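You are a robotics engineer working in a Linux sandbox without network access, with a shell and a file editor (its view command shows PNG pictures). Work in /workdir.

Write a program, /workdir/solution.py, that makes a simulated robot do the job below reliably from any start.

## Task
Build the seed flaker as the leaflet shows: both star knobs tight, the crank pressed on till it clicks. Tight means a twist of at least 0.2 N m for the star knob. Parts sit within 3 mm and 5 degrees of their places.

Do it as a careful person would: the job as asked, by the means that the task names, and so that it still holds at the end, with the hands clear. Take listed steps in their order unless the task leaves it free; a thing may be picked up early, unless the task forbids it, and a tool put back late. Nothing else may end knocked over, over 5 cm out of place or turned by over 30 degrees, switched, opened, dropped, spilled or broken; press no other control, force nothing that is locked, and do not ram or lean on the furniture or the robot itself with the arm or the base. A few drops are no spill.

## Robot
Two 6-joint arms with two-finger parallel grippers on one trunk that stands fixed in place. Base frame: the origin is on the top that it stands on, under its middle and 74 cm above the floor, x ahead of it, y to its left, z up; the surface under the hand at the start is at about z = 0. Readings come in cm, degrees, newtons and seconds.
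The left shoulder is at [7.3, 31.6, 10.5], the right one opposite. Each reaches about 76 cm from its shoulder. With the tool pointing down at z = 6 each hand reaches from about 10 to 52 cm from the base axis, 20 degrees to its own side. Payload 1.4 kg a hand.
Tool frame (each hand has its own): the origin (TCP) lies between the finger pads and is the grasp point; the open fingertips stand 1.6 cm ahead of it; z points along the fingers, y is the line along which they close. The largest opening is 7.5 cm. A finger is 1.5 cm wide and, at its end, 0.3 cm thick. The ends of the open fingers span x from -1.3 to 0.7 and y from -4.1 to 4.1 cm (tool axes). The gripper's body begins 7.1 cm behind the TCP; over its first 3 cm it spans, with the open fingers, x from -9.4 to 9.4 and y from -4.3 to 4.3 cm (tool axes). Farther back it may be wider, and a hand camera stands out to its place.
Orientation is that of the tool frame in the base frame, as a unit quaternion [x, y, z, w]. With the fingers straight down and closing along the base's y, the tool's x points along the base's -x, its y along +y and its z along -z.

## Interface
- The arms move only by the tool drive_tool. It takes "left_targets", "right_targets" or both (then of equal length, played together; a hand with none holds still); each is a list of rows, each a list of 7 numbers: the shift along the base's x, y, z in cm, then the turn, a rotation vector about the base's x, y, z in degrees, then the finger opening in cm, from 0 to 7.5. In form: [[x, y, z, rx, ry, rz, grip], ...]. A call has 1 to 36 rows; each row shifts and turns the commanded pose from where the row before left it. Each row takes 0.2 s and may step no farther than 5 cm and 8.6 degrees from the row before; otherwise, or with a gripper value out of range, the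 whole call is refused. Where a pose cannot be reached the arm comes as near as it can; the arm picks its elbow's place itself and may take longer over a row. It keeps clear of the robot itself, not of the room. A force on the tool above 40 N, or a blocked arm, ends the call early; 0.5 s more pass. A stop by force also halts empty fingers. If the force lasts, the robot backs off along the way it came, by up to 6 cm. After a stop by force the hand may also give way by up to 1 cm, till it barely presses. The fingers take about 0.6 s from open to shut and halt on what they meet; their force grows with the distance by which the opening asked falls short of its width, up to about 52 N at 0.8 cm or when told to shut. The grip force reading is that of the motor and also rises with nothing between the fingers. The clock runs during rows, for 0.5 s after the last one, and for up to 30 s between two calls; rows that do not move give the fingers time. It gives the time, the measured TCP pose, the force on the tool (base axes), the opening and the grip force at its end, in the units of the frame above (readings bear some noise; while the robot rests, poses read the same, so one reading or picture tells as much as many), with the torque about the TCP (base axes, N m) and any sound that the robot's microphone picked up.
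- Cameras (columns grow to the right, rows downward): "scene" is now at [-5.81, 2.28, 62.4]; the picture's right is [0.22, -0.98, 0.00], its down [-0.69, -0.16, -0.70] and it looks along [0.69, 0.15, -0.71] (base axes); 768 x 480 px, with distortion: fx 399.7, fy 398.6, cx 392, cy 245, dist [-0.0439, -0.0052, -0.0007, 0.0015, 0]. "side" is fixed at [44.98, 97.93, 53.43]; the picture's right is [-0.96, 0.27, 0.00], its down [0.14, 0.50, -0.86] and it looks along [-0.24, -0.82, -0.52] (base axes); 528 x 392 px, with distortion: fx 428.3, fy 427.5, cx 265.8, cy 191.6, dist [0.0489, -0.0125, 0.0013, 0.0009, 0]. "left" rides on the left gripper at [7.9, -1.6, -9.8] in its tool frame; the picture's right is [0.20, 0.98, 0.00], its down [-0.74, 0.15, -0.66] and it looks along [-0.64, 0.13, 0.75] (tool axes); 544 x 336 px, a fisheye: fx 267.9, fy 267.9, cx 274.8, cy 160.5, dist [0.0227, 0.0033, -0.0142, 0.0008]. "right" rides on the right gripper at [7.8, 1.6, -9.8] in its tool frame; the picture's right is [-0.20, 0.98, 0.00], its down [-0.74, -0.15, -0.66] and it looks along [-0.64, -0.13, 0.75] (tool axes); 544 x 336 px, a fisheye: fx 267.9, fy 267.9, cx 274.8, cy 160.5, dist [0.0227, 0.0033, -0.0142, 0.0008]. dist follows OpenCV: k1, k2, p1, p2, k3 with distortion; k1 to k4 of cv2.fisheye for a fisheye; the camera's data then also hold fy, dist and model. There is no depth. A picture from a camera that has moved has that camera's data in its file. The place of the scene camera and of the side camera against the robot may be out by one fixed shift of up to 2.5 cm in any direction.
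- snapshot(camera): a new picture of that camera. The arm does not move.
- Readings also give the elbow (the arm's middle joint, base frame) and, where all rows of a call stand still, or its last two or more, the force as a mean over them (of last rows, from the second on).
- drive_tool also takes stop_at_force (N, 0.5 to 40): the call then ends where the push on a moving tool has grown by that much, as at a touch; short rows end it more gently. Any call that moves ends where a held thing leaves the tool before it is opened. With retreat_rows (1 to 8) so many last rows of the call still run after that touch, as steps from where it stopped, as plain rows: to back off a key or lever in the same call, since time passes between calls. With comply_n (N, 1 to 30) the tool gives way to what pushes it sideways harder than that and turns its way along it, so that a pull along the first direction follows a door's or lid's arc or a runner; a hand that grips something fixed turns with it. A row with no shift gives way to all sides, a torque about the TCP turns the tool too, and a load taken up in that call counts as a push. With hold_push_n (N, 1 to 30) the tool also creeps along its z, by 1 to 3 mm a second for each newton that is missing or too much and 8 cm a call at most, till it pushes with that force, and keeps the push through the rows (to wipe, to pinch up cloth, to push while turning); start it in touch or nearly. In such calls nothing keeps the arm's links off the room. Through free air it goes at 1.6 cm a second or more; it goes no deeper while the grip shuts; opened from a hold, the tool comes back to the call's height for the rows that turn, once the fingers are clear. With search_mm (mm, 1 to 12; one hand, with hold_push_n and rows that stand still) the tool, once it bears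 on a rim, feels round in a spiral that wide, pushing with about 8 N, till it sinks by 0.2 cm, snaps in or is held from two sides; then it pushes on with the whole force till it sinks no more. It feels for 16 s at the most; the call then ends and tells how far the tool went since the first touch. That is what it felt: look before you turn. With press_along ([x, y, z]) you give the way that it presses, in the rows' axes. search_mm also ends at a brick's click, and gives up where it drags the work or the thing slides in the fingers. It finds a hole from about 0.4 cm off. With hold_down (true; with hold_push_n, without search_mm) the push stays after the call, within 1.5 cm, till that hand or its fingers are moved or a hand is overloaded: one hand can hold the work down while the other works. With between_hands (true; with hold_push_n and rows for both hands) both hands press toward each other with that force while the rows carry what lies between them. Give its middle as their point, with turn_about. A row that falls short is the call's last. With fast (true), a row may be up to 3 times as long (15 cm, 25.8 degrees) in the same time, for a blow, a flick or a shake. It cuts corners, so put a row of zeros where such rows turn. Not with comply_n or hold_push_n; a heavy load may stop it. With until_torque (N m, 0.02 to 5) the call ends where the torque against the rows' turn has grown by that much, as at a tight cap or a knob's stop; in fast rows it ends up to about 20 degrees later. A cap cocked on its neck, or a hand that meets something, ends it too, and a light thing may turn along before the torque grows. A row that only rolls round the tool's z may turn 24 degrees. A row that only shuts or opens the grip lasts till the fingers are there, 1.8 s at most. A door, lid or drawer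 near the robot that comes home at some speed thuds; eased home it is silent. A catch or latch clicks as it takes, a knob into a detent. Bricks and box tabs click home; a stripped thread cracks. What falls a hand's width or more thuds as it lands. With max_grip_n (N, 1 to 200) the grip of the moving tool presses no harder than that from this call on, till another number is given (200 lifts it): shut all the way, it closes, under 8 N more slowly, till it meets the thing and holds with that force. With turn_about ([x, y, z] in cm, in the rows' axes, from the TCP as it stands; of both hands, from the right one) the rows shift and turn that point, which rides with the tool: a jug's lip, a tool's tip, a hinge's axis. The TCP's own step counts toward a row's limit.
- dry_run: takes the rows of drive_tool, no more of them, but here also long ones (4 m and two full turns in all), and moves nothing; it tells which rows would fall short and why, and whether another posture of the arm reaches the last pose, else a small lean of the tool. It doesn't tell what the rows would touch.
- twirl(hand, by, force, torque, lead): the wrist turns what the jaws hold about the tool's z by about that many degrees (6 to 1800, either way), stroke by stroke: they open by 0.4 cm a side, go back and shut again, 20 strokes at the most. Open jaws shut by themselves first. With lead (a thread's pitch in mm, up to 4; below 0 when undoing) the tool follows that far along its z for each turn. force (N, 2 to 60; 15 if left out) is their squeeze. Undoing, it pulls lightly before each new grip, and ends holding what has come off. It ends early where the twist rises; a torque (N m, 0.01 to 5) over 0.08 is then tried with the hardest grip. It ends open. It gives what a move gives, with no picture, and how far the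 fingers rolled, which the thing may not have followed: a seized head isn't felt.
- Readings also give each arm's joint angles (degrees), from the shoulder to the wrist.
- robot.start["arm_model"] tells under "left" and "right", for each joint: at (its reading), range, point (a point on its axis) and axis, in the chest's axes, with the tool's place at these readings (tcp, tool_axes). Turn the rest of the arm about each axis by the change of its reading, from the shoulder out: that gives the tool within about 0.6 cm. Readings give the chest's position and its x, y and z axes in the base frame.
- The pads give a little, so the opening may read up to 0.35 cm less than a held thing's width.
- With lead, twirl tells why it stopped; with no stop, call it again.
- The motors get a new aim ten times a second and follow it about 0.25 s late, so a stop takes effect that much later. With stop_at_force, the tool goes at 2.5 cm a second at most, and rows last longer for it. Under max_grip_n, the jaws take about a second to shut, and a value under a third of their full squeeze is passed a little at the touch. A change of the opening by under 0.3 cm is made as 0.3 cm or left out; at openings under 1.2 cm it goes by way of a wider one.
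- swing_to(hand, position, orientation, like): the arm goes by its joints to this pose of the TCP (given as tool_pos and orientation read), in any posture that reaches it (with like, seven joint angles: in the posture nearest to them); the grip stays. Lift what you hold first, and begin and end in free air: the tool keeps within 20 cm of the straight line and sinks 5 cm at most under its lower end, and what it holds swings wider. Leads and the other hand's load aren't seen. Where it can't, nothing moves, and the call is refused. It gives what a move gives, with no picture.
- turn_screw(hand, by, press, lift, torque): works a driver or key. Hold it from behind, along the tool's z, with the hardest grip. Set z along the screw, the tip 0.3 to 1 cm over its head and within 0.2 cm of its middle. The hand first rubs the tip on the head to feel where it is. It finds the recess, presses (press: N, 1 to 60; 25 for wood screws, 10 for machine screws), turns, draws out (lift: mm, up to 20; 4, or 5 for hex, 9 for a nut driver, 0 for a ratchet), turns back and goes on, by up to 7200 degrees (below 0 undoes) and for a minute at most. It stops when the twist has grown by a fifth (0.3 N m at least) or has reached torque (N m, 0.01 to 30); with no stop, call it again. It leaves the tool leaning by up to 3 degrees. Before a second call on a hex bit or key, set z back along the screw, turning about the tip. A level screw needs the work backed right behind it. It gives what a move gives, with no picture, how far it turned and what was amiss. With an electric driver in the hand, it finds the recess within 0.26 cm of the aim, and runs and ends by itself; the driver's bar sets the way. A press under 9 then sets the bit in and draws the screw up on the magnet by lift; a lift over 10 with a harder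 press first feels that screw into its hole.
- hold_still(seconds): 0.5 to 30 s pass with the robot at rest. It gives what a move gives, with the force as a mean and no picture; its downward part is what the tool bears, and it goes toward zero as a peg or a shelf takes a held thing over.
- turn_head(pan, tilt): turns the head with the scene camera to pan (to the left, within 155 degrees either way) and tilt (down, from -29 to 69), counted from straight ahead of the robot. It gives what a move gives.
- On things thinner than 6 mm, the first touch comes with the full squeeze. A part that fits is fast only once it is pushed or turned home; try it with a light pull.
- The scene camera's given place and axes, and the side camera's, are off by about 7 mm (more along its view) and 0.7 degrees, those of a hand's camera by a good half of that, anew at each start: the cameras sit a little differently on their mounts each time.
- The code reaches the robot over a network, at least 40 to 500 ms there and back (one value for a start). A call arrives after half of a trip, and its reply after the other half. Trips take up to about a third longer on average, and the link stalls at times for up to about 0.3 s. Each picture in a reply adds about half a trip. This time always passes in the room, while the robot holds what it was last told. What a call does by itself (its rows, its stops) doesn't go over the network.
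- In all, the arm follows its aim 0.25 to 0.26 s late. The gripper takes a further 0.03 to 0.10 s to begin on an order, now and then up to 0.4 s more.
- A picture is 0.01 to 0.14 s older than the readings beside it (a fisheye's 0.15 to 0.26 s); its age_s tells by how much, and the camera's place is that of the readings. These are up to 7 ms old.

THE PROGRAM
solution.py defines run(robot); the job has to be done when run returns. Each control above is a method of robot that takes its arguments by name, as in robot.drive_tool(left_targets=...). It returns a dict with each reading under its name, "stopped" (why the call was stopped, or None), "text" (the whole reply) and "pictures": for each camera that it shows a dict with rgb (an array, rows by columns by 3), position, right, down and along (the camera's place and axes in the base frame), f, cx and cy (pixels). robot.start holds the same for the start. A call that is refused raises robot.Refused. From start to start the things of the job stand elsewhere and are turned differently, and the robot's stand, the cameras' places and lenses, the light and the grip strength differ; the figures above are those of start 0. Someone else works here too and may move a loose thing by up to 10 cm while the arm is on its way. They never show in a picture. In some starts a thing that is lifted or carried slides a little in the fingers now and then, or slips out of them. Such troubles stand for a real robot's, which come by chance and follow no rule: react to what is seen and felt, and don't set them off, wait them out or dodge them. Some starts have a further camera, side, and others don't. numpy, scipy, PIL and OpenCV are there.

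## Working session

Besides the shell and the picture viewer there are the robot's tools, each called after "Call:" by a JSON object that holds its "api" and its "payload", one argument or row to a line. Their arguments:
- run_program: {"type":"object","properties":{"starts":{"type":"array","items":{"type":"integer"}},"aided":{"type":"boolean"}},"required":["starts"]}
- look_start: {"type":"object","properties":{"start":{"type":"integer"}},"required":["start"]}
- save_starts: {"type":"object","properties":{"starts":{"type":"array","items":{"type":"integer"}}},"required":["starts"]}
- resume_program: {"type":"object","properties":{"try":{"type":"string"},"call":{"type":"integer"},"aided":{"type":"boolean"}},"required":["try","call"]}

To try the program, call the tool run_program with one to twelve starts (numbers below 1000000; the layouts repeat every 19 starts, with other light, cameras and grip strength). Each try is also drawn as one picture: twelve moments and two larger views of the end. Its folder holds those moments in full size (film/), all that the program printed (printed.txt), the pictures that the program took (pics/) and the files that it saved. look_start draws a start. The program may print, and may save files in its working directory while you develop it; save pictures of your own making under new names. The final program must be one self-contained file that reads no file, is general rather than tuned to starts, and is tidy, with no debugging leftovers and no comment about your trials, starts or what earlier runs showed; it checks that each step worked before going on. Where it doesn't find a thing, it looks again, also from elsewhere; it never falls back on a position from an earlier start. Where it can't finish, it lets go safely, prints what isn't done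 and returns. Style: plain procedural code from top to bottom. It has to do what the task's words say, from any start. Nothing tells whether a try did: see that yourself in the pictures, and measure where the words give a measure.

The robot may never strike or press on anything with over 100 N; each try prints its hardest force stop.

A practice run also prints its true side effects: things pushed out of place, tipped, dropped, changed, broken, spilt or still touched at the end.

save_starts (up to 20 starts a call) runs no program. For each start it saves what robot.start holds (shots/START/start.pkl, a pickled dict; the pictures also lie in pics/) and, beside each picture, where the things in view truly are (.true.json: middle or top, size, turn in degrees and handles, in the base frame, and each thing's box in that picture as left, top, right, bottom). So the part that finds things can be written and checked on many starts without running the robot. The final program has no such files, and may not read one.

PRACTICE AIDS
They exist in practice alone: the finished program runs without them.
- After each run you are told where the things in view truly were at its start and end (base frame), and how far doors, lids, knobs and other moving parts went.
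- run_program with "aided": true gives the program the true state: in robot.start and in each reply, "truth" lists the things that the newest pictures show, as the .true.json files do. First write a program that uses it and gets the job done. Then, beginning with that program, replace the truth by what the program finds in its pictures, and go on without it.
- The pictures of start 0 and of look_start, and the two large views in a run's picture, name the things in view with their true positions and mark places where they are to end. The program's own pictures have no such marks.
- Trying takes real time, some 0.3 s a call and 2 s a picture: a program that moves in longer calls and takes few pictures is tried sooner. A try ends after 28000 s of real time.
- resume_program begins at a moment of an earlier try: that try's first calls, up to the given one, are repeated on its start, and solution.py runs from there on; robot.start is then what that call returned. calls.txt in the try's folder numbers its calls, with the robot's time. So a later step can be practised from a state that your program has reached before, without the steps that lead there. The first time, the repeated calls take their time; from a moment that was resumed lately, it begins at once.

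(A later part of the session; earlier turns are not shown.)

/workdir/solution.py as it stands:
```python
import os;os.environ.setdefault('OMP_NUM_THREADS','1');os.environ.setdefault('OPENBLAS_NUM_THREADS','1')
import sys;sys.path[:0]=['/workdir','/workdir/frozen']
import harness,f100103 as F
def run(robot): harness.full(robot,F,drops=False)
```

```bash
cd /workdir && cat src/80_handling.py
```

```text
# ---------------------------------------------------------------------------------------- handling

def glance(hand, names):
    picture = take(hand)
    track_fingers(picture)
    return track_all(picture, names)


def is_held(hand):
    """Whether the part is still between the fingers; if it has slid or swung there, its new pose is taken in."""
    arm, name = WORLD.arms[hand], WORLD.arms[hand].holds
    if abs(arm.width - arm.grasp.width) > max(0.6, 0.3 * arm.grasp.width) or arm.width < 0.05:
        return False
    picture, tries = take(hand), []
    before = relative(name, hand)
    for swing, slide in product(range(-90, 91, 15), (1, 2.5)):
        T = at(z=1) @ turned(y=swing) @ at(z=-1) @ before
        set_node(name, hand, T, IN_FINGERS * (slide, 1, slide, 1, 1, 1), pose(hand) @ at(z=1))
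        merit, fit = evidence(picture, name)
        if fit is not None and fit.good:
            tries.append((merit - abs(swing) / 200 - 0.1 * slide, relative(picture.eye, hand) @ fit.T))
    T = max(tries, key=lambda option: option[0], default=(0, before))[1]
    set_node(name, hand, T, IN_FINGERS, pose(hand) @ at(z=1))
    track(picture, name)
    change = twist_of(inv(arm.grasp.T @ at(z=1)) @ relative(hand, name) @ at(z=1))
    log("in hand", name, change, len(tries))
    if norm(change / (0.7, 0.7, 0.7, 12, 12, 12)) > 1:
        arm.grasp = altered(arm.grasp, T=relative(hand, name), final=arm.grasp.final and kind_of(name) != "knob")
    return bool(tries) or arm.width > 0.25


def move_to(hand, tool):
    """Settles the tool at a pose, by a planned way unless it is close by."""
    goal = reach(hand, tool)
    if sweep(hand, WORLD.arms[hand].q, goal) < 2.5:
        settle(hand, goal)
    else:
        travel(hand, goal, exact=True)


def go_straight(hand, tool, step=0.8):
    """Moves the tool along a line and eases it in; tells why it stopped, or None."""
    path = [WORLD.arms[hand].q] + straight(hand, pose(hand), tool, step)
    return play(hand, path[1:-1] + [path[-1] + (path[-2] - path[-1]) * share for share in (0.5, 0.2, 0.06, 0, 0)])


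def pick(hand, name, grasp):
    """Closes the hand on a part that lies on the top or is held out by the other hand."""
    arm, tool, passed = WORLD.arms[hand], pose(name) @ grasp.T, WORLD.arms[other(hand)].holds == name
    arm.grip = min(7.5, grasp.width + grasp.spare + 1.5 * (not passed))
    height = apply(pose(name), shape_of(name)["points"])[:, 2].max() - tool[2, 3] + 2.8
    before = frame(-4 * tool[:3, 2]) if passed else retreat(tool, height)
    for _ in range(4):
        move_to(hand, before @ pose(name) @ grasp.T)
        seen = [glance(camera, [name])[name] for camera in (HANDS if passed else [hand])]
        if not any(seen) and not passed:
            lose(name, "isn't where it was")
        error = twist_of(inv(before @ pose(name) @ grasp.T) @ pose(hand))
        log("over", name, error)
        if norm(error / (0.4, 0.2, 0.4, 3, 3, 2)) < (0.6 if passed or grasp.spare < 1 else 1):
            break
    arm.grip = min(7.5, grasp.width + grasp.spare)
    must(go_straight(hand, pose(name) @ grasp.T), f"reaching for the {name}")
    error = twist_of(inv(pose(name) @ grasp.T) @ pose(hand))
    width = set_grip(hand, 0) if norm(error[:3]) < 1.1 else 0
    log("at", name, error, width)
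    if not max(grasp.width - 0.6, 0.1) < width < grasp.width + 0.4:
        raise Trouble(f"the fingers didn't close well on the {name}")
    pads = pose(hand) @ at(z=1)
    hand_over(name, hand)
    loosen(name, (0.1, 0.3, 0.1, 2, 1.5, 2.5), pads)
    across = adjoint(inv(grasp.T @ at(z=1)))
    learn(name, hand, inv(grasp.T), across.T @ np.diag([0, 150, 0, 2, 0, 2.0]) @ across)
    arm.holds, arm.grasp = name, grasp


def lift(hand, name, grasp):
    pick(hand, name, grasp)
    must(shift(hand, 3.2 * UP), f"lifting the {name}")


def pass_on(giver, name, grasp, meeting):
    """Holds the part out, and lets the other hand take it over."""
    arm = WORLD.arms[giver]
    park(other(giver))
    travel(giver, reach(giver, meeting @ arm.grasp.T))
    held = arm.grasp
    if not is_held(giver) or arm.grasp is not held:
        raise Trouble(f"the {name} has slipped")
    pick(other(giver), name, grasp)
    arm.holds, arm.lag = None, TRAILING
    set_grip(giver, arm.width + min(arm.grasp.spare, 1) + 0.15)
    must(shift(giver, -4.5 * pose(giver)[:3, 2], 0.7), f"leaving the {name}")
    park(giver)
    if not is_held(other(giver)):
        raise Trouble(f"the {name} has slipped out")


def release(hand, parent):
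    """Notes that the hand's part now rests on the top or, with the foot as parent, in its place."""
    arm = WORLD.arms[hand]
    hand_over(arm.holds, parent)
    if parent:
        WORLD.begun[arm.holds] = hand, arm.seat
    arm.holds, arm.lag = None, TRAILING


def let_go(hand, parent, spare):
    arm, name = WORLD.arms[hand], WORLD.arms[hand].holds
    set_grip(hand, arm.width + spare + 0.15)
    release(hand, parent)
    loosen(name, (0.08, 0.08, 0.1, 1, 1, 1))
    path = straight(hand, pose(hand), retreat(pose(hand), 3.2) @ pose(hand), 0.7)
    must(play(hand, path), f"leaving the {name}")


def lose(name, how):
    WORLD.found.discard(name)
    WORLD.begun.pop(name, None)
    raise Trouble(f"the {name} {how}")


def set_down(hand, name, spot):
    """Stands the part on the top at that pose."""
    move_to(hand, at(z=1.5) @ spot @ inv(relative(name, hand)))
    glance(hand, [name])
    move_to(hand, at(z=0.8) @ spot @ inv(relative(name, hand)))
    must(go_straight(hand, at(z=-0.4) @ spot @ inv(relative(name, hand))), f"setting down the {name}")
    log("set down", name, twist_of(inv(spot) @ pose(name)))
    rest = laid_flat(pose(name), spot)
    let_go(hand, None, min(1.5, WORLD.arms[hand].grasp.spare))
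    set_resting(name, rest, RESTING + SLIDING * 0.25)


def free_spots(name, rest):
    """Groups of poses in which the part could rest so on the top or in a tray, those between the arms first."""
    shape, others = shape_of(name), [(shape_of(part), pose(part)) for part in WORLD.found - {name}]
    taken = np.array([rack[:2] for rack in WORLD.racks] + [(0, 0)] + [arm.points[0, :2] for arm in WORLD.arms.values()])
    room = np.r_[[4.5] * len(WORLD.racks), 8, 10, 10]

    def is_free(spot):
        points = apply(spot, shape["points"])
        floors = floor_under(points[:, None] + corners((-1, 1), (-1, 1), [0]))
        return (np.ptp(floors) == 0 and (norm(points[:, None, :2] - taken, axis=2) > room).all()
                and all(gap(shape, spot, *part) > 2.5 for part in others))

    for point in sorted(corners(np.arange(12, 44, 2.5), np.arange(-30, 50, 2.5), [0]),
                        key=lambda point: norm(point[:2] - (22, 0))):
        height = floor_under(point[None])[0]
        spots = list(filter(is_free, (at(*point[:2], height, yaw) @ rest for yaw in range(0, 360, 45))))
        if spots:
            yield spots


def put_aside(hand):
    """Sets what the hand holds down on a free spot."""
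    name, grasp = WORLD.arms[hand].holds, WORLD.arms[hand].grasp
    for rest in shape_of(name)["rests"]:
        for spots in islice(free_spots(name, rest), 40):
            for _, _, i in carries(name, None, [[spot, at(z=3) @ spot] for spot in spots], [hand], [grasp]):
                return set_down(hand, name, spots[i])
    raise Trouble(f"there is no spot for the {name}")


def take_up(name, goals, known):
    """Lifts the part or one of its like; where no hand can do so usefully, moves it to a better spot."""
    if name not in WORLD.found:
        look_for(name)
    twins = [part for part in sorted(WORLD.found - set(WORLD.seats)) if kind_of(part) == kind_of(name)]
    for twin in sorted(twins,
                       key=lambda part: norm(middle_of(part) - middle_of("foot")) - 99 * (pose(part)[2, 2] > 0.9)):
        exchange(name, twin)
        for hand, grasp in lifts(name, pose(name), goals, known):
            return lift(hand, name, grasp)
        exchange(name, twin)
    rest = max(shape_of(name)["rests"], key=lambda rest: rest[2, :3] @ pose(name)[2, :3])
    for grasps in (GRASPS[kind_of(name)], rescues(kind_of(name))):
        grasps = list({id(grasp): grasp for _, grasp, _
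                       in carries(name, pose(name), [[pose(name)]], grasps=grasps)}.values())
        for spots in islice(free_spots(name, rest), 16 * bool(grasps)):
            for hand, grasp, i in carries(name, pose(name), [[spot, at(z=3) @ spot] for spot in spots], grasps=grasps):
                if (name, spots[i].tobytes()) not in known:
                    known[name, spots[i].tobytes()] = any(lifts(name, spots[i], goals, known))
                if known[name, spots[i].tobytes()]:
                    lift(hand, name, grasp)
                    return set_down(hand, name, spots[i])
    lose(name, "lies where no hand can take it")


def fetch(name):
    """Gets the part into a hand that can bring it to a seat; gives that hand and the seat."""
    goals, known = seat_goals(name), {}
    for _ in range(8):
        hand = next((hand for hand in HANDS if WORLD.arms[hand].holds == name), None)
        if hand is None:
            take_up(name, goals, known)
            continue
        grasp = WORLD.arms[hand].grasp
        for _, _, i in carries(name, None, goals, [hand], [grasp] * grasp.final):
            return hand, PLACES[name].seats[i]
        way = not grasp.final and pass_for(name, hand, grasp, goals, known)
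        if way:
            pass_on(hand, name, *way)
        else:
            put_aside(hand)
    raise Trouble(f"no hand can bring the {name} to its place")


def watch(hand, name, seat, aside):
    """Moves the other hand to where its camera sees the held part and its place."""
    spot, observer = PLACES[name], other(hand)
    hold = inv(relative(name, hand))
    stages = [motors_for(hand, outward(name, out) @ seat_pose(name, seat) @ hold)
              for out in (spot.short, spot.entry + 1.5)]
    mouth = apply(outward(name, spot.entry) @ seat_pose(name, seat), spot.feelers)
    groups = []
    for part in [name] + spot.holders:
        points = apply(pose(part), outline(shape_of(part), 30 * UP)[:, :3])
        groups.append(points[np.argsort(norm(points[:, None] - mouth, axis=2).min(1))[:80:2]])
    _, bodies, balls = robot_screens(observer)
    covers = bodies + part_screens(), balls
    around = surroundings(observer, other_at=[WORLD.arms[hand].q] + stages)
    q = viewpoint(observer, groups, around, aside, (22, 37), None, covers, 200)
    if q is None:
        q = viewpoint(observer, groups, around, aside, (15, 46), None, covers, 500)
    if q is not None and norm(q - WORLD.arms[observer].q) > 1:
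        WORLD.arms[observer].grip = 7.5
        travel(observer, q)
    aside.append(pose(observer + " eye")[:3, 3])


def site_parts(name):
    return {"foot", *PLACES[name].holders, name} | ({"side 1", "side 2", "top"} & set(WORLD.seats))


def entry_stroke(hand, name, seat):
    """The motor angles at which the held part just meets its place, and their change per cm of going in.

    Downward, the shoulder or the elbow does it alone, so that the other joints stay as they are.
    """
    spot, hold = PLACES[name], inv(relative(name, hand))
    target = outward(name, spot.entry) @ seat_pose(name, seat)
    q = reach(hand, target @ hold)
    if not spot.way[2]:
        return q, q - reach(hand, outward(name, 1) @ target @ hold)
    _, points, axes = chain(WORLD.arms[hand], q + WORLD.arms[hand].errors[:6])
    speeds = np.cross(axes, apply(target, spot.feelers.mean(0)) - points)[:4] * RAD
    inward = speeds @ outward(name, -1)[:3, 3]
    joint = np.argmax(np.abs(inward) / norm(speeds, axis=1) + 0.1 * np.abs(inward))
    return q, np.eye(6)[joint] / inward[joint]


def offsets(hand, name, seat, q):
    """How far the feelers would be out of the seat at these motor angles, and how far aside."""
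    spot, back = PLACES[name], inv(pose("foot"))
    errors = (apply(back @ true_tool(hand, q) @ relative(name, hand), spot.feelers)
              - apply(back @ seat_pose(name, seat), spot.feelers))
    out = errors @ spot.way
    return out.mean(), errors - out[:, None] * spot.way


def line_up(hand, name, seat):
    """Settles just before the place until one stroke would take the part in; gives that stroke.

    The joints that pitch and those that swing settle anew only while their share of the error is too large.
    """
    spot, arm, moving = PLACES[name], WORLD.arms[hand], np.ones(6)
    for attempt in range(9):
        q, stroke = entry_stroke(hand, name, seat)
        settle(hand, q - stroke * spot.hover, moving=moving, in_free_air=False,
               back=BACK_OFF if spot.way[2] else -stroke - np.sign(stroke))
        if attempt == 0:
            for camera in HANDS:
                glance(camera, site_parts(name))
            q, stroke = entry_stroke(hand, name, seat)
        out = offsets(hand, name, seat, arm.q)[0] - spot.entry
        entry = arm.q + stroke * out
        errors = [np.abs(offsets(hand, name, seat, np.where(group, entry, q))[1]).max()
                  for group in (1, PITCH, 1 - PITCH)]
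        log("line", name, "%.2f" % out, offsets(hand, name, seat, entry)[1].mean(0) * 10, np.multiply(errors, 10), moving)
        limit = spot.slack * (0.9 + 0.08 * attempt)
        if errors[0] < limit or out > spot.hover + 0.9:
            break
        bad = np.array(errors[1:]) >= min(0.75 * limit, max(errors[1:]))
        moving = np.where(PITCH, bad[0] or out < 0.08, bad[1]) | (not spot.way[2])
    return stroke * (out + 0.7) * (errors[0] < 0.25)


def come_near(hand, name, seat):
    """Settles in free air before the place; a part that goes in level comes level, and a little high."""
    if PLACES[name].way[2]:
        above = outward(name, PLACES[name].entry + 1.5) @ seat_pose(name, seat)
        return move_to(hand, above @ inv(relative(name, hand)))
    q, stroke = entry_stroke(hand, name, at(z=1.3) @ seat)
    travel(hand, q - stroke * 3.2)
    settle(hand, q - stroke, back=-stroke - np.sign(stroke))


def enter(hand, name, seat):
    """Brings the held part to its place and starts it in; where it meets the rim, tries a little aside."""
    spot, arm = PLACES[name], WORLD.arms[hand]
    come_near(hand, name, seat)
    seen, grasp = glance(hand, site_parts(name)), arm.grasp
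    if not seen[name] and not (is_held(hand) and arm.grasp is grasp):
        raise Trouble(f"the {name} has slipped")
    if seen["foot"] is False and not any(seen[part] for part in set(WORLD.seats) & set(seen)):
        lose("foot", "isn't where it was")
    aside = [] if spot.way[2] else [pose(hand + " eye")[:3, 3], (outward(name, 30) @ seat_pose(name, seat))[:3, 3]]
    for attempt in range(10):
        spiral = heading(137.5 * (attempt - 2) + 50 * WORLD.mishaps) * 0.06 * np.sqrt(max(attempt - 1, 0))
        watch(hand, name, seat, aside)
        glance(other(hand), site_parts(name))
        if attempt == 0:
            watch(hand, name, seat, aside)
        lag = arm.lag
        stroke = line_up(hand, name, frame(spiral[:2] @ np.eye(3)[spot.way == 0]) @ seat)
        start = arm.planned.copy()
        must(play(hand, [start + stroke * share for share in (0.2, 0.4, 0.6, 0.8, 1, 1)]), f"putting in the {name}")
        log("entered", name, "%.2f" % (spot.entry - offsets(hand, name, seat, arm.q)[0]), offsets(hand, name, seat, arm.q)[1].mean(0) * 10)
        if stroke.any() and spot.entry - offsets(hand, name, seat, arm.q)[0] > spot.bite:
            return
        glance(other(hand), site_parts(name))
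        arm.lag = lag
        must(shift(hand, outward(name, 1.2)[:3, 3]), f"drawing back the {name}")
        come_near(hand, name, seat)
        loosen(name, (0.04, 0.04, 0.04, 0.5, 0.5, 0.5))
        loosen(hand, 1.5 * PLAY)
    raise Trouble(f"the {name} doesn't go in")


def push_home(name, seat):
    """Pushes a part that was let go along its way in, with the shut fingers of the hand that does it best."""
    goal = outward(name, -0.8) @ seat_pose(name, seat)
    for hand, push, _ in carries(name, None, [[seat_pose(name, seat), outward(name, 2.5) @ pose(name)]],
                                 grasps=pushes(name)):
        set_grip(hand, 0)
        move_to(hand, outward(name, 1.5) @ pose(name) @ push.T)
        glance(hand, site_parts(name))
        move_to(hand, outward(name, 1.2) @ pose(name) @ push.T)
        must(go_straight(hand, goal @ push.T, 0.35), f"pushing in the {name}")
        log("pushed", hand, twist_of(inv(seat_pose(name, seat) @ push.T) @ pose(hand)))
        return must(shift(hand, outward(name, 3)[:3, 3] + UP), f"leaving the {name}")


def stands_out(hand, name, seat):
    """How far a part that was let go in its seat is seen to stand out of it."""
    def suppose(out):
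        set_node(name, "foot", inv(pose("foot")) @ outward(name, out) @ seat_pose(name, seat),
                 (0.05, 0.05, 0.05, 0.3, 0.3, 0.5))
        return out

    suppose(0)
    loosen("foot", SLIDING * 0.03)
    seen = [glance(camera, site_parts(name))[name] for camera in HANDS]
    places = [pose(camera + " eye")[:3, 3] for camera in HANDS]
    while not any(seen) and len(seen) < 4:
        picture = go_and_look(hand, [apply(pose(name), shape_of(name)["edges"][::3, :3])], places, (16, 28))
        seen.append(picture and track_all(picture, site_parts(name))[name])
        places.append(pose(hand + " eye")[:3, 3])
    log("seated", name, seen, twist_of(inv(seat_pose(name, seat)) @ pose(name)), twist_of(inv(seat) @ relative(name, "foot")))
    if False in seen and not any(seen):
        picture = take(hand)
        merits = {suppose(out): evidence(picture, name)[0] for out in np.arange(0, PLACES[name].entry, 0.2)}
        if merits[suppose(max(merits, key=merits.get))] <= 0:
            lose(name, "has left its place")
    return (pose(name) - seat_pose(name, seat))[:3, 3] @ outward(name, 1)[:3, 3]


def check_seat(hand, name, seat):
    """Makes sure that a part sits home."""
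    for attempt in range(3):
        if attempt:
            push_home(name, seat)
        if stands_out(hand, name, seat) < 0.22 + 0.04 * attempt:
            WORLD.seats[name] = seat
            return
    del WORLD.begun[name]
    raise Trouble(f"the {name} doesn't sit right")


def put(hand, name, seat):
    """Puts the held part into its seat and lets go."""
    spot, arm = PLACES[name], WORLD.arms[hand]
    enter(hand, name, seat)
    for beyond in (0.4, 1.0):
        goal = outward(name, spot.short or -beyond) @ seat_pose(name, seat) @ inv(relative(name, hand))
        must(go_straight(hand, goal, 0.5), f"putting in the {name}")
        if offsets(hand, name, seat, arm.q)[0] > 1.6 * spot.short + 0.2:
            loosen(name, (0.1, 0.1, 0.2, 1, 1, 1))
            for camera in HANDS:
                glance(camera, site_parts(name))
        log("home", name, "%.2f" % offsets(hand, name, seat, arm.q)[0], offsets(hand, name, seat, arm.q)[1].mean(0) * 10)
        if offsets(hand, name, seat, arm.q)[0] < 1.6 * spot.short + 0.2:
            return let_go(hand, "foot", spot.spare)
    raise Trouble(f"the {name} sticks on its way in")
```

```bash
cd /workdir && ./final && python3 lint.py solution.py; wc solution.py; cp solution.py frozen/final_b.py; cp -r src frozen/src_c13a; sed -n 1,420p solution.py
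```

```text
unused top ['run']
lines 2571 long []
  2571  15963 122625 solution.py
"""Build the seed flaker as its leaflet shows.

The parts are found by their colours and edges. One Kalman filter holds the poses of all parts
together with the errors of the arms and cameras, and every picture refines it. Each part is picked,
measured in the hand, lined up over its place under both hand cameras, put in and checked.
Lengths are in cm and angles in degrees; poses are 4 x 4 matrices.
"""
from functools import cache
from itertools import islice, product
from types import SimpleNamespace

import cv2
import numpy as np
from numpy.linalg import inv, norm
from scipy.sparse.csgraph import dijkstra
from scipy.spatial import ConvexHull

HANDS = ("left", "right")
RAD = np.pi / 180
UP = np.array([0.0, 0.0, 1.0])
WORLD = SimpleNamespace()


class Trouble(Exception):
    """A step did not work."""


# ---------------------------------------------------------------------------------------- geometry

def frame(origin=(0, 0, 0), turn=(0, 0, 0)):
    """The pose with that origin and that rotation vector or matrix."""
    T = np.eye(4)
    T[:3, 3] = origin
    T[:3, :3] = turn if np.ndim(turn) == 2 else cv2.Rodrigues(np.asarray(turn, float) * RAD)[0]
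    return T


def at(x=0, y=0, z=0, yaw=0):
    return frame((x, y, z), (0, 0, yaw))


def turned(x=0, y=0, z=0):
    return frame(turn=(x, y, z))


def turn_of(T):
    R = T[:3, :3]
    half = np.array([R[2, 1] - R[1, 2], R[0, 2] - R[2, 0], R[1, 0] - R[0, 1]]) / 2
    if np.trace(R) > 2.9:
        return half * (1 + half @ half / 6) / RAD
    return cv2.Rodrigues(R)[0].ravel() / RAD


def twist(six):
    return frame(six[:3], six[3:])


def twist_of(T):
    return np.concatenate([T[:3, 3], turn_of(T)])


def yaw_of(T):
    return np.arctan2(T[1, 0], T[0, 0]) / RAD


def wrapped(angle):
    return (angle + 180) % 360 - 180


def heading(angle):
    return np.array([np.cos(angle * RAD), np.sin(angle * RAD), 0])


def bearing(vector):
    return np.arctan2(vector[1], vector[0]) / RAD


def apply(T, points):
    return np.asarray(points) @ T[:3, :3].T + T[:3, 3]


def adjoint(T):
    """Carries a small twist in the frame T over to the frame that T is given in."""
    x, y, z = T[:3, 3] * RAD
    A = np.zeros((6, 6))
    A[:3, :3] = A[3:, 3:] = T[:3, :3]
    A[:3, 3:] = np.array([[0, -z, y], [z, 0, -x], [-y, x, 0]]) @ T[:3, :3]
    return A


def between(A, B, share):
    R = frame(turn=turn_of(B @ inv(A)) * share)[:3, :3] @ A[:3, :3]
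    return frame(A[:3, 3] + (B[:3, 3] - A[:3, 3]) * share, R)


def tool_at(point, azimuth, tilt):
    """A tool pose that points down, tilted forward about its closing line."""
    return at(*point, azimuth) @ turned(y=180 - tilt)


# ------------------------------------------------------------------------------------------ shapes
# A shape has sharp edges (rows of point, direction and share of the edge), cones whose outline
# depends on the view, and convex solids with a colour each.

ALONG_X, ALONG_Y = turned(y=90), turned(x=-90)
FOOT_TOP, SLOT_FLOOR, SIDE_TOP, AXLE_HEIGHT, PLATE_TOP, STUD_TIP = 2.6, 1.0, 12.5, 9.05, 13.5, 14.2
SIDE_X, NOTCH_Y, GROOVE_Y = 4.0, 1.65, 3.92
FAR = 4.5


def new_shape():
    return {"edges": [np.zeros((0, 7))], "cones": [], "solids": [], "colours": []}


def line(a, b, step=0.4):
    a, b = np.array(a, float), np.array(b, float)
    n = max(1, int(norm(b - a) / step))
    rows = np.empty((n, 7))
    rows[:, :3] = a + (b - a) * (np.arange(n)[:, None] + 0.5) / n
    rows[:, 3:6], rows[:, 6] = (b - a) / norm(b - a), 1 / n
    return rows


def ring(T, radius, first=0, span=360):
    n = int(max(span / 30, radius * span * RAD / 0.4))
    a = (first + span * (np.arange(n) + 0.5) / n) * RAD
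    c, s = np.cos(a), np.sin(a)
    return np.c_[apply(T, np.c_[radius * c, radius * s, 0 * a]), np.c_[-s, c, 0 * a] @ T[:3, :3].T,
                 np.full(n, span / 90 / n)]


def corners(xs, ys, zs):
    return np.array(list(product(xs, ys, zs)), float)


def add_solid(shape, points, colour):
    shape["solids"].append(np.array(points, float))
    shape["colours"].append(colour)


def add_path(shape, points, closed=True, step=0.4):
    ends = list(points[1:]) + list(points[:1] if closed else [])
    shape["edges"] += [line(a, b, step) for a, b in zip(points, ends)]


def add_rectangle(shape, xs, ys, z, step=0.4):
    add_path(shape, corners(xs, ys, [z])[[0, 1, 3, 2]], step=step)


def add_box(shape, xs, ys, zs, colour, step=0.4):
    for z in zs:
        add_rectangle(shape, xs, ys, z, step)
    shape["edges"] += [line((x, y, zs[0]), (x, y, zs[1]), step) for x in xs for y in ys]
    add_solid(shape, corners(xs, ys, zs), colour)


def add_lathe(shape, T, profile, rims, colour):
    """A turned body about the z of T; profile is (z, radius) pairs, rims picks the sharp ones."""
    circle = np.array([heading(a) for a in range(0, 360, 24)])
    shape["edges"] += [ring(T @ at(z=profile[i][0]), profile[i][1]) for i in rims]
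    for (z0, r0), (z1, r1) in zip(profile, profile[1:]):
        shape["cones"].append((T, z0, r0, z1, r1))
        add_solid(shape, apply(T, np.vstack([circle * r0 + z0 * UP, circle * r1 + z1 * UP])), colour)


def add_rounded_rims(shape, a, b, radius, heights):
    for z, s in product(heights, (-1, 1)):
        shape["edges"] += [line((radius - a, s * b, z), (a - radius, s * b, z), 0.55),
                           line((s * a, radius - b, z), (s * a, b - radius, z), 0.55),
                           ring(at(s * (a - radius), s * (b - radius), z), radius, 90 - 90 * s, 90),
                           ring(at(-s * (a - radius), s * (b - radius), z), radius, 180 - 90 * s, 90)]


def distinct(rows, grain=0.001):
    return rows[np.unique((rows / grain).round() + 0.0, axis=0, return_index=True)[1]]


def finished(shape, period=360, tumbles=(), rack=None):
    """Adds what the searches and the clearance checks need.

    period is the symmetry about z, tumbles are the turns into the other ways in which the shape can lie,
    and rack is its height in its rack.
    """
    faces, points, spots, tints = [], [], [], []
    for solid, colour in zip(shape["solids"], shape["colours"]):
        planes = distinct(ConvexHull(solid).equations)
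        faces.append(distinct(np.vstack([planes, np.c_[np.eye(3), -solid.max(0)], np.c_[-np.eye(3), solid.min(0)]])))
        touching = (np.abs(solid @ planes[:, :3].T + planes[:, 3]) < 0.01).astype(int)
        for i, j in zip(*np.nonzero(np.triu(touching @ touching.T >= 2, 1))):
            if norm(solid[i] - solid[j]) > 1.2:
                points.append(line(solid[i], solid[j], 0.7)[:, :3])
        points.append(solid)
        inner = (solid + (solid.mean(0) - solid) * 0.4)[::max(1, len(solid) // 7)]
        spots += list(inner)
        tints += [colour] * len(inner)
    points = distinct(np.vstack(points), 0.25)
    middle = (points.min(0) + points.max(0)) / 2
    kept = [i for i, tint in enumerate(tints) if tint]
    kept = kept[::1 + len(kept) // 32]
    slants = [turned(x=tilt) @ at(yaw=yaw) for tilt in range(18, 170, 24)
              for yaw in np.linspace(0, period, int(period * np.sin(tilt * RAD) / 30) + 1, endpoint=False)]
    rests, slants = ([at(*-apply(R, middle)[:2], -apply(R, points)[:, 2].min()) @ R for R in turns]
                     for turns in ([turned(*turn) for turn in [(0, 0), *tumbles]], slants))
    shape.update(edges=np.vstack(shape["edges"]), planes=np.vstack(faces), points=points,
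                 starts=np.cumsum([0] + [len(f) for f in faces[:-1]]), middle=middle,
                 radius=norm(points - middle, axis=1).max(), spots=np.array(spots)[kept],
                 tints=[tints[i] for i in kept], rests=rests, laid_out=rests[:1] + [at(z=rack)] * bool(rack),
                 slants=slants, period=period)
    return shape


def foot_shape():
    """Its label is on the face towards -y."""
    shape = new_shape()
    add_rounded_rims(shape, 7.48, 6.48, 0.8, (0, FOOT_TOP))
    for s in (-1, 1):
        for z in (SLOT_FLOOR, FOOT_TOP):
            add_rectangle(shape, (s * SIDE_X - 0.76, s * SIDE_X + 0.76), (-4.86, 4.86), z, 0.5)
        add_solid(shape, np.vstack([corners((-7.45, 7.45), (s * 4.86, s * 5.9), (0, FOOT_TOP)),
                                    corners((-6.9, 6.9), [s * 6.45], (0, FOOT_TOP))]), "green")
        add_solid(shape, corners((s * 4.76, s * 7.45), (-5.5, 5.5), (0, FOOT_TOP)), "green")
    add_solid(shape, corners((-3.24, 3.24), (-5.5, 5.5), (0, FOOT_TOP)), "green")
    add_solid(shape, corners((-7, 7), (-6, 6), (0, SLOT_FLOOR)), None)
    return finished(shape, period=180)


def side_shape():
    """Its grooves are in the face towards +x."""
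    shape = new_shape()
    t, w, h, notch, floor, deep = 0.7, 4.79, 11.5, 7.55, 5.5, 0.25
    n0, n1, g0, g1 = NOTCH_Y - 0.55, NOTCH_Y + 0.55, GROOVE_Y - 0.26, GROOVE_Y + 0.26
    add_rectangle(shape, (-t, t), (-n0, n0), h, 0.45)
    for s in (-1, 1):
        add_path(shape, [(-t, s * 2.4, 0), (-t, s * w, 0), (t, s * w, 0), (t, s * 2.4, 0)], False, 0.35)
        add_path(shape, [(x, s * y, h) for x, y in ((-t, n1), (t, n1), (t, g0), (deep, g0), (deep, g1),
                                                    (t, g1), (t, w), (-t, w))])
        add_rectangle(shape, (-t, t), (s * n0, s * n1), notch, 0.5)
        add_path(shape, [(t, s * y, z) for y, z in ((g0, h), (g0, floor), (g1, floor), (g1, h))], False, 0.6)
        for x, (y, z) in product((-t, t), ((w, 0), (n0, notch), (n1, notch))):
            shape["edges"].append(line((x, s * y, z), (x, s * y, h), 0.55))
        for x, ys in ((t, (n1, g0)), (deep, (n1, w)), (t, (g1, w))):
            add_solid(shape, corners((-t, x), s * np.array(ys), (floor - 1, h)), "wood" if x == deep else None)
    for y, zs in ((w, (0, floor)), (g0, (floor - 1, notch)), (n0, (notch - 1, h))):
        add_solid(shape, corners((-t, t), (-y, y), zs), "wood")
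    add_lathe(shape, at(), [(h, 0.26), (13.15, 0.26)], [], None)
    return finished(shape, 360, [(0, 90), (0, -90), (90, 0), (-90, 0)])


def roller_shape(end):
    """Its axis is x, and its shaft ends at -5.2 and at end."""
    shape = new_shape()
    add_lathe(shape, ALONG_X, [(-3.14, 1.59), (3.14, 1.59)], [0, 1], "steel")
    add_lathe(shape, ALONG_X, [(-5.2, 0.47), (-3.14, 0.47)], [0], "steel")
    add_lathe(shape, ALONG_X, [(3.14, 0.47), (end, 0.47)], [1], "steel")
    return finished(shape, 360 if end > 5.2 else 180)


def block_shape():
    shape = new_shape()
    add_box(shape, (-0.69, 0.69), (-0.49, 0.49), (0, 3), "brass", 0.25)
    for s in (-1, 1):
        add_box(shape, (s * 0.79, s * 1.03), (-0.785, 0.785), (1.48, 3), "brass", 0.25)
    return finished(shape, 180, [(90, 0), (0, 90), (180, 0)])


def panel_shape():
    shape = new_shape()
    add_box(shape, (-3.7, 3.7), (-0.2, 0.2), (0, 6), "cream", 0.35)
    shape["edges"] = [rows[(rows[:, 2] > 0) | (np.abs(rows[:, 0]) > 2.4)] for rows in shape["edges"]]
    return finished(shape, 180, [(90, 0)])


def top_shape():
    shape = new_shape()
    add_rounded_rims(shape, 5.2, 4.8, 0.45, (0, 1))
    shape["edges"] += [ring(at(z=1), 1.65), ring(at(-SIDE_X, 0, 1), 0.355), ring(at(SIDE_X, 0, 1), 0.355)]
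    for s in (-1, 1):
        add_solid(shape, corners((s * 1.65, s * 5.15), (-4.65, 4.65), (0, 1)), "wood")
        add_solid(shape, corners((-5.05, 5.05), (s * 1.65, s * 4.75), (0, 1)), "wood")
    return finished(shape, 180, rack=1)


def knob_shape():
    shape = new_shape()
    add_lathe(shape, at(), [(0, 0.68), (0.5, 0.68)], [], None)
    add_lathe(shape, at(), [(0.5, 1.33), (1.6, 1.33)], [0, 1], "red")
    shape["edges"].append(ring(at(z=1.6), 0.28))
    return finished(shape, 0, [(180, 0), (90, 0), (40, 0)])


def crank_shape():
    """The origin is the mouth of its bore, x runs into the bore and y along the arm."""
    shape = new_shape()
    add_lathe(shape, ALONG_X, [(0, 1.09), (1.55, 1.09)], [0, 1], "steel")
    shape["edges"].append(ring(ALONG_X, 0.56))
    shape["edges"] += [line((x, -0.4, z), (x, 5.8, z)) for x in (1.55, 2.04) for z in (-0.9, 0.9)]
    add_solid(shape, corners((1.55, 2.04), (-0.9, 6.3), (-0.9, 0.9)), None)
    add_lathe(shape, at(y=5.47) @ ALONG_X, [(2.2, 0.8), (3.0, 1.03), (4.75, 1.03), (5.55, 0.74)], [3], "wood")
    return finished(shape, 360, [(180, 0), (48, 76), (-26, -86)])


def drawer_shape():
    """The origin is at the bottom of the front plate's back, and y runs to the rear."""
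    shape = new_shape()
    a, length, h, wall = 3.2, 9.58, 3.37, 0.34
    add_box(shape, (-4, 4), (-0.6, 0), (0, 3.6), "wood")
    for x, front, rear, z in ((a, 0, length, 0), (a, 0, length, h), (a - wall, 0.4, length - wall, h)):
        add_path(shape, [(-x, front, z), (-x, rear, z), (x, rear, z), (x, front, z)], False, 0.5)
    for s in (-1, 1):
        shape["edges"].append(line((s * a, length, 0), (s * a, length, h)))
        add_solid(shape, corners((s * (a - wall), s * a), (0, length), (0, h)), "wood")
    for ys in ((0, 0.4), (length - wall, length)):
        add_solid(shape, corners((-a, a), ys, (0, h)), "wood")
    add_solid(shape, corners((-a, a), (0, length), (0, wall)), "wood")
    add_lathe(shape, at(z=2.02) @ ALONG_Y, [(-2.2, 0.6), (-0.6, 0.66)], [0], None)
    return finished(shape, 360, [(-7, 90), (-7, -90), (-179, 0), (-90, 0)])


def hopper_shape():
    shape = new_shape()
    add_lathe(shape, at(), [(0, 1.43), (0.8, 1.52)], [0], "copper")
    add_lathe(shape, at(), [(0.8, 2.01), (2.88, 2.04), (5.16, 3.56), (7, 3.55)], [0, 3], "copper")
    return finished(shape, 0, [(180, 0), (70.6, 0)])


def lid_shape():
    shape = new_shape()
    add_lathe(shape, at(), [(0, 2.98), (0.69, 3.1)], [0], None)
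    add_lathe(shape, at(), [(0.69, 3.7), (1.2, 3.7)], [0, 1], "wood")
    add_lathe(shape, at(), [(1.2, 0.92), (3.42, 1.03)], [1], "wood")
    return finished(shape, 0, [(140, 0), (180, 0)])


def finger_shape(s):
    """One finger of a shut gripper in the tool's frame; s tells on which side of y it is."""
    shape = new_shape()
    tip, far_tip, far_root, root, nail, knee, shoulder = np.array([
        (0.56, -0.03, 1.55), (-0.64, -0.04, 1.33), (-4.87, 0.21, -3.32), (0.66, 0.33, -5.22),
        (0.63, 0.28, 1.57), (0.63, 0.76, -1.12), (0.66, 2.03, -4.22)]) * (1, s, 1)
    add_path(shape, [root, tip, far_tip, far_root], False, 0.25)
    add_path(shape, [nail, knee, shoulder], False, 0.2)
    add_solid(shape, [tip, far_tip, far_root, root, nail, knee], None)
    add_solid(shape, [knee, shoulder, far_root, root], None)
    add_solid(shape, np.vstack([corners((-6.6, 1.1), (s * 0.2, s * 2.9), (-7.1, -6.0)),
                                [shoulder, far_root]]), None)
    return finished(shape)


def palm_shape():
    shape = new_shape()
    add_solid(shape, corners((-9.4, 2.0), (-4.5, 4.5), (-13.5, -7.1)), None)
    add_solid(shape, corners((1.0, 10.0), (-4.0, 4.0), (-13.5, -7.1)), None)
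    return finished(shape)


SHAPES = {"foot": foot_shape(), "side": side_shape(), "long": roller_shape(8.0), "short": roller_shape(5.2),
          "block": block_shape(), "panel": panel_shape(), "top": top_shape(), "knob": knob_shape(),
          "crank": crank_shape(), "drawer": drawer_shape(), "hopper": hopper_shape(), "lid": lid_shape()}
FINGERS, PALM = {s: finger_shape(s) for s in (-1, 1)}, palm_shape()
TELLTALES = {"side": (SHAPES["side"], corners([0.72], (-GROOVE_Y, GROOVE_Y), np.arange(6, 11.1, 0.5)), 0.58, (1, 0, 0))}
TELLTALES["long"] = TELLTALES["short"] = SHAPES["short"], corners(np.arange(6, 7.7, 0.2), [0], [0]), 1.1, UP
PARTS = ("foot", "knob 1", "knob 2", "hopper", "side 1", "side 2", "top", "drawer", "lid", "block 1", "block 2",
         "block 3", "block 4", "long roller", "short roller", "crank", "panel 1", "panel 2")


def kind_of(name):
    return name.split()[0]


def shape_of(name):
    return SHAPES[kind_of(name)]


def outline(shape, eye):
    """The sharp edges and the outlines of the round faces, as seen from eye."""
    rows = [shape["edges"]]
    for T, z0, r0, z1, r1 in shape["cones"]:
        x, y, z = (eye - T[:3, 3]) @ T[:3, :3]
        cosine = (r0 + (z - z0) * (r1 - r0) / (z1 - z0)) / (np.hypot(x, y) + 1e-9)
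        for s in (-1, 1) if abs(cosine) < 1 else ():
            out = heading(bearing((x, y)) + s * np.arccos(cosine) / RAD)
            rows.append(line(*apply(T, [out * r0 + z0 * UP, out * r1 + z1 * UP]), 0.35))
    return np.vstack(rows)


def distance_to(shape, points):
    """How far the points lie outside the shape at least; below zero inside it."""
    heights = shape["planes"][:, :3] @ points.T + shape["planes"][:, 3:]
    return np.maximum.reduceat(heights, shape["starts"]).min(0)


def gap(a, Ta, b, Tb):
    """About how far two shapes are apart."""
    apart = norm(apply(Ta, a["middle"]) - apply(Tb, b["middle"])) - a["radius"] - b["radius"]
    if apart > FAR:
        return apart
    T = inv(Ta) @ Tb
    return min(distance_to(a, apply(T, b["points"])).min(), distance_to(b, apply(inv(T), a["points"])).min())


def behind(shape, points, eye, grow):
    """Which points the shape, grown by so much, hides from eye."""
    planes, starts = shape["planes"], shape["starts"]
    here = planes[:, :3] @ points.T + (planes[:, 3:] - grow)
    there = (planes[:, :3] @ eye + planes[:, 3] - grow)[:, None]
    cross = here / np.where(np.abs(here - there) < 1e-9, 1e-9, here - there)
    entry = np.maximum.reduceat(np.where(here > 0, np.where(there > 0, 2, cross), 0), starts)
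    leave = np.minimum.reduceat(np.where((here <= 0) & (there > 0), cross, 1), starts)
    return (entry < leave).any(0)


# -------------------------------------------------------------------------------- what is believed
# Poses form a tree of nodes. WORLD.cover is the covariance of the small twists by which all nodes
# may be off, and of each arm's joint offsets and sag.

JOINTS = [0, 1, 3, 4, 5, 6]
LEAST_ELBOW = 28
PLAY = np.array([0.06, 0.06, 0.06, 0.15, 0.15, 0.15])
RESTING = np.array([0, 0, 0.03, 0.25, 0.25, 0])
LEANING = np.array([0, 0, 0.4, 8, 8, 0])
```

```bash
cd /workdir && cat src/90_job.py; cat src/87_crank.py
```

```text
# ----------------------------------------------------------------------------------------- the job

ORDER = ("side 1", "side 2", "short roller", "long roller", "block 1", "block 2", "block 3", "block 4",
         "panel 1", "panel 2", "top", "knob 1", "knob 2", "crank", "drawer", "hopper", "lid")
STEPS = {"knob": (start_thread, screw_on), "crank": (press_on, note_swing), "drawer": (slide_in, shut)}


def install(name):
    """Fetches a part, starts it in and finishes; after a mishap it goes on where it was."""
    start, finish = STEPS.get(kind_of(name), (put, check_seat))
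    if "foot" not in WORLD.found:
        look_for("foot")
    if name not in WORLD.begun:
        hand, seat = fetch(name)
        WORLD.arms[hand].seat = seat
        start(hand, name, seat)
    hand, seat = WORLD.begun[name]
    finish(hand, name, seat)


def recover(afresh):
    """Draws the hands clear, and finds out whether they still hold their parts; afresh sets these down."""
    WORLD.unknown.pop("search", None)
    WORLD.adrift |= set(HANDS)
    hands = sorted(HANDS[::(-1) ** WORLD.mishaps], key=lambda hand: bool(WORLD.arms[hand].holds))
    for hand in hands:
        arm = WORLD.arms[hand]
        name, away = arm.holds, -3.5 * pose(hand)[:3, 2] if WORLD.arms[other(hand)].holds else 3 * UP
        if name == "foot":
            let_go(hand, None, 1.0)
        elif name and not is_held(hand):
            release(hand, None)
            WORLD.found.discard(name)
        elif name:
            out, across = offsets(hand, name, arm.seat, arm.q)
            if np.abs(across).max() < 1 and out < PLACES[name].entry + 1:
                away = outward(name, PLACES[name].entry + 1.5 - out)[:3, 3]
        if arm.holds is None and arm.grip == 0:
            set_grip(hand, arm.width + 1.2)
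        if clearance(hand, arm.q, surroundings(hand), load=load_of(hand)) < 1:
            shift(hand, away, 0.6)
    for hand in hands:
        if afresh and WORLD.arms[hand].holds:
            put_aside(hand)
        if WORLD.arms[hand].holds is None:
            park(hand)


def persist(step, *arguments, tries=9):
    """Does a step, and tries it again after a mishap."""
    for attempt in range(tries):
        WORLD.mishaps = attempt
        try:
            if attempt:
                recover(attempt % 3 == 2)
            return step(*arguments)
        except (Trouble, ValueError, WORLD.robot.Refused) as trouble:
            log("TROUBLE", trouble)
            if attempt == tries - 1:
                raise Trouble(trouble) from None
            print(f"Trying again, as {trouble}.")


def run(robot):
    begin(robot)
    try:
        persist(survey, tries=3)
        persist(slide_foot)
        for name in ORDER:
            persist(install, name)
        print("The seed flaker is built.")
    except Trouble as trouble:
        print(f"Gave up: {trouble}. Not fitted: {', '.join(name for name in ORDER if name not in WORLD.seats)}.")
    try:
        persist(recover, True, tries=4)
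    except Trouble as trouble:
        print(f"The hands are not clear: {trouble}.")
def press(hand, name, seat, force):
    """Aims the soft arm so that the held part presses along its way in with that force."""
    arm = WORLD.arms[hand]
    T = outward(name, offsets(hand, name, seat, arm.q)[0] - 0.2 * np.sign(force)) @ seat_pose(name, seat)
    held = relative(name, hand)
    must(play(hand, [reach(hand, T @ inv(held))] * 4, outward(name, -force)[:3, 3], held[:3, 3]),
         f"pressing on the {name}")
    log("push", force, "%.2f" % offsets(hand, name, seat, arm.q)[0], offsets(hand, name, seat, arm.q)[1])
    return any(sound in str(WORLD.reply.get("heard")) for sound in ("snap", "click"))


def press_on(hand, name, seat):
    """Slides the held crank on to its shaft and presses ever harder until it clicks."""
    for _ in range(3):
        enter(hand, name, seat)
        for force in (0, 1, 2, 3, 5, 8, 11, 13, 15, 17, 19, 21, 23, 25):
            clicked = press(hand, name, seat, force)
            if clicked or offsets(hand, name, seat, WORLD.arms[hand].q)[0] < -0.8 - 0.09 * force:
                break
        for force in (min(force, 8), 2, 0, -2, 0):
            press(hand, name, seat, force)
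        loosen("foot", SLIDING * 0.3)
        for camera in HANDS:
            glance(camera, site_parts(name) - {name})
        if clicked and offsets(hand, name, seat, WORLD.arms[hand].q)[0] < 0.7:
            break
        must(shift(hand, outward(name, 3)[:3, 3], 0.5), f"drawing off the {name}")
    else:
        raise Trouble(f"the {name} doesn't click")
    print(f"The {name} has clicked on.")
    let_go(hand, "foot", PLACES[name].spare)


def note_swing(hand, name, seat):
    """The crank's weight turns the roller: looks where it has come to rest."""
    WORLD.robot.hold_still(seconds=3)
    picture, merits = take(hand), {}
    for turn in range(0, 360, 15):
        set_node(name, "foot", seat @ turned(x=turn), (0.1, 0.1, 0.1, 7, 1, 1))
        merits[turn] = evidence(picture, name)[0]
    log({k: round(v, 1) for k, v in merits.items()})
    WORLD.seats[name] = seat @ turned(x=max(merits, key=merits.get))
    set_node(name, "foot", WORLD.seats[name], (0.1, 0.1, 0.1, 7, 1, 1))


def slide_in(hand, name, seat):
    """Slides the held drawer in as far as the hand has room."""
    spot = PLACES[name]
    enter(hand, name, at(z=0.2) @ seat)
    goal = outward(name, spot.short) @ seat_pose(name, at(z=0.1) @ seat) @ inv(relative(name, hand))
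    must(go_straight(hand, goal, 0.5), f"putting in the {name}")
    log("home", name, offsets(hand, name, seat, WORLD.arms[hand].q))
    let_go(hand, "foot", spot.spare)


def shut(hand, name, seat):
    glance(hand, site_parts(name))
    push_home(name, seat)
    check_seat(hand, name, seat)
```

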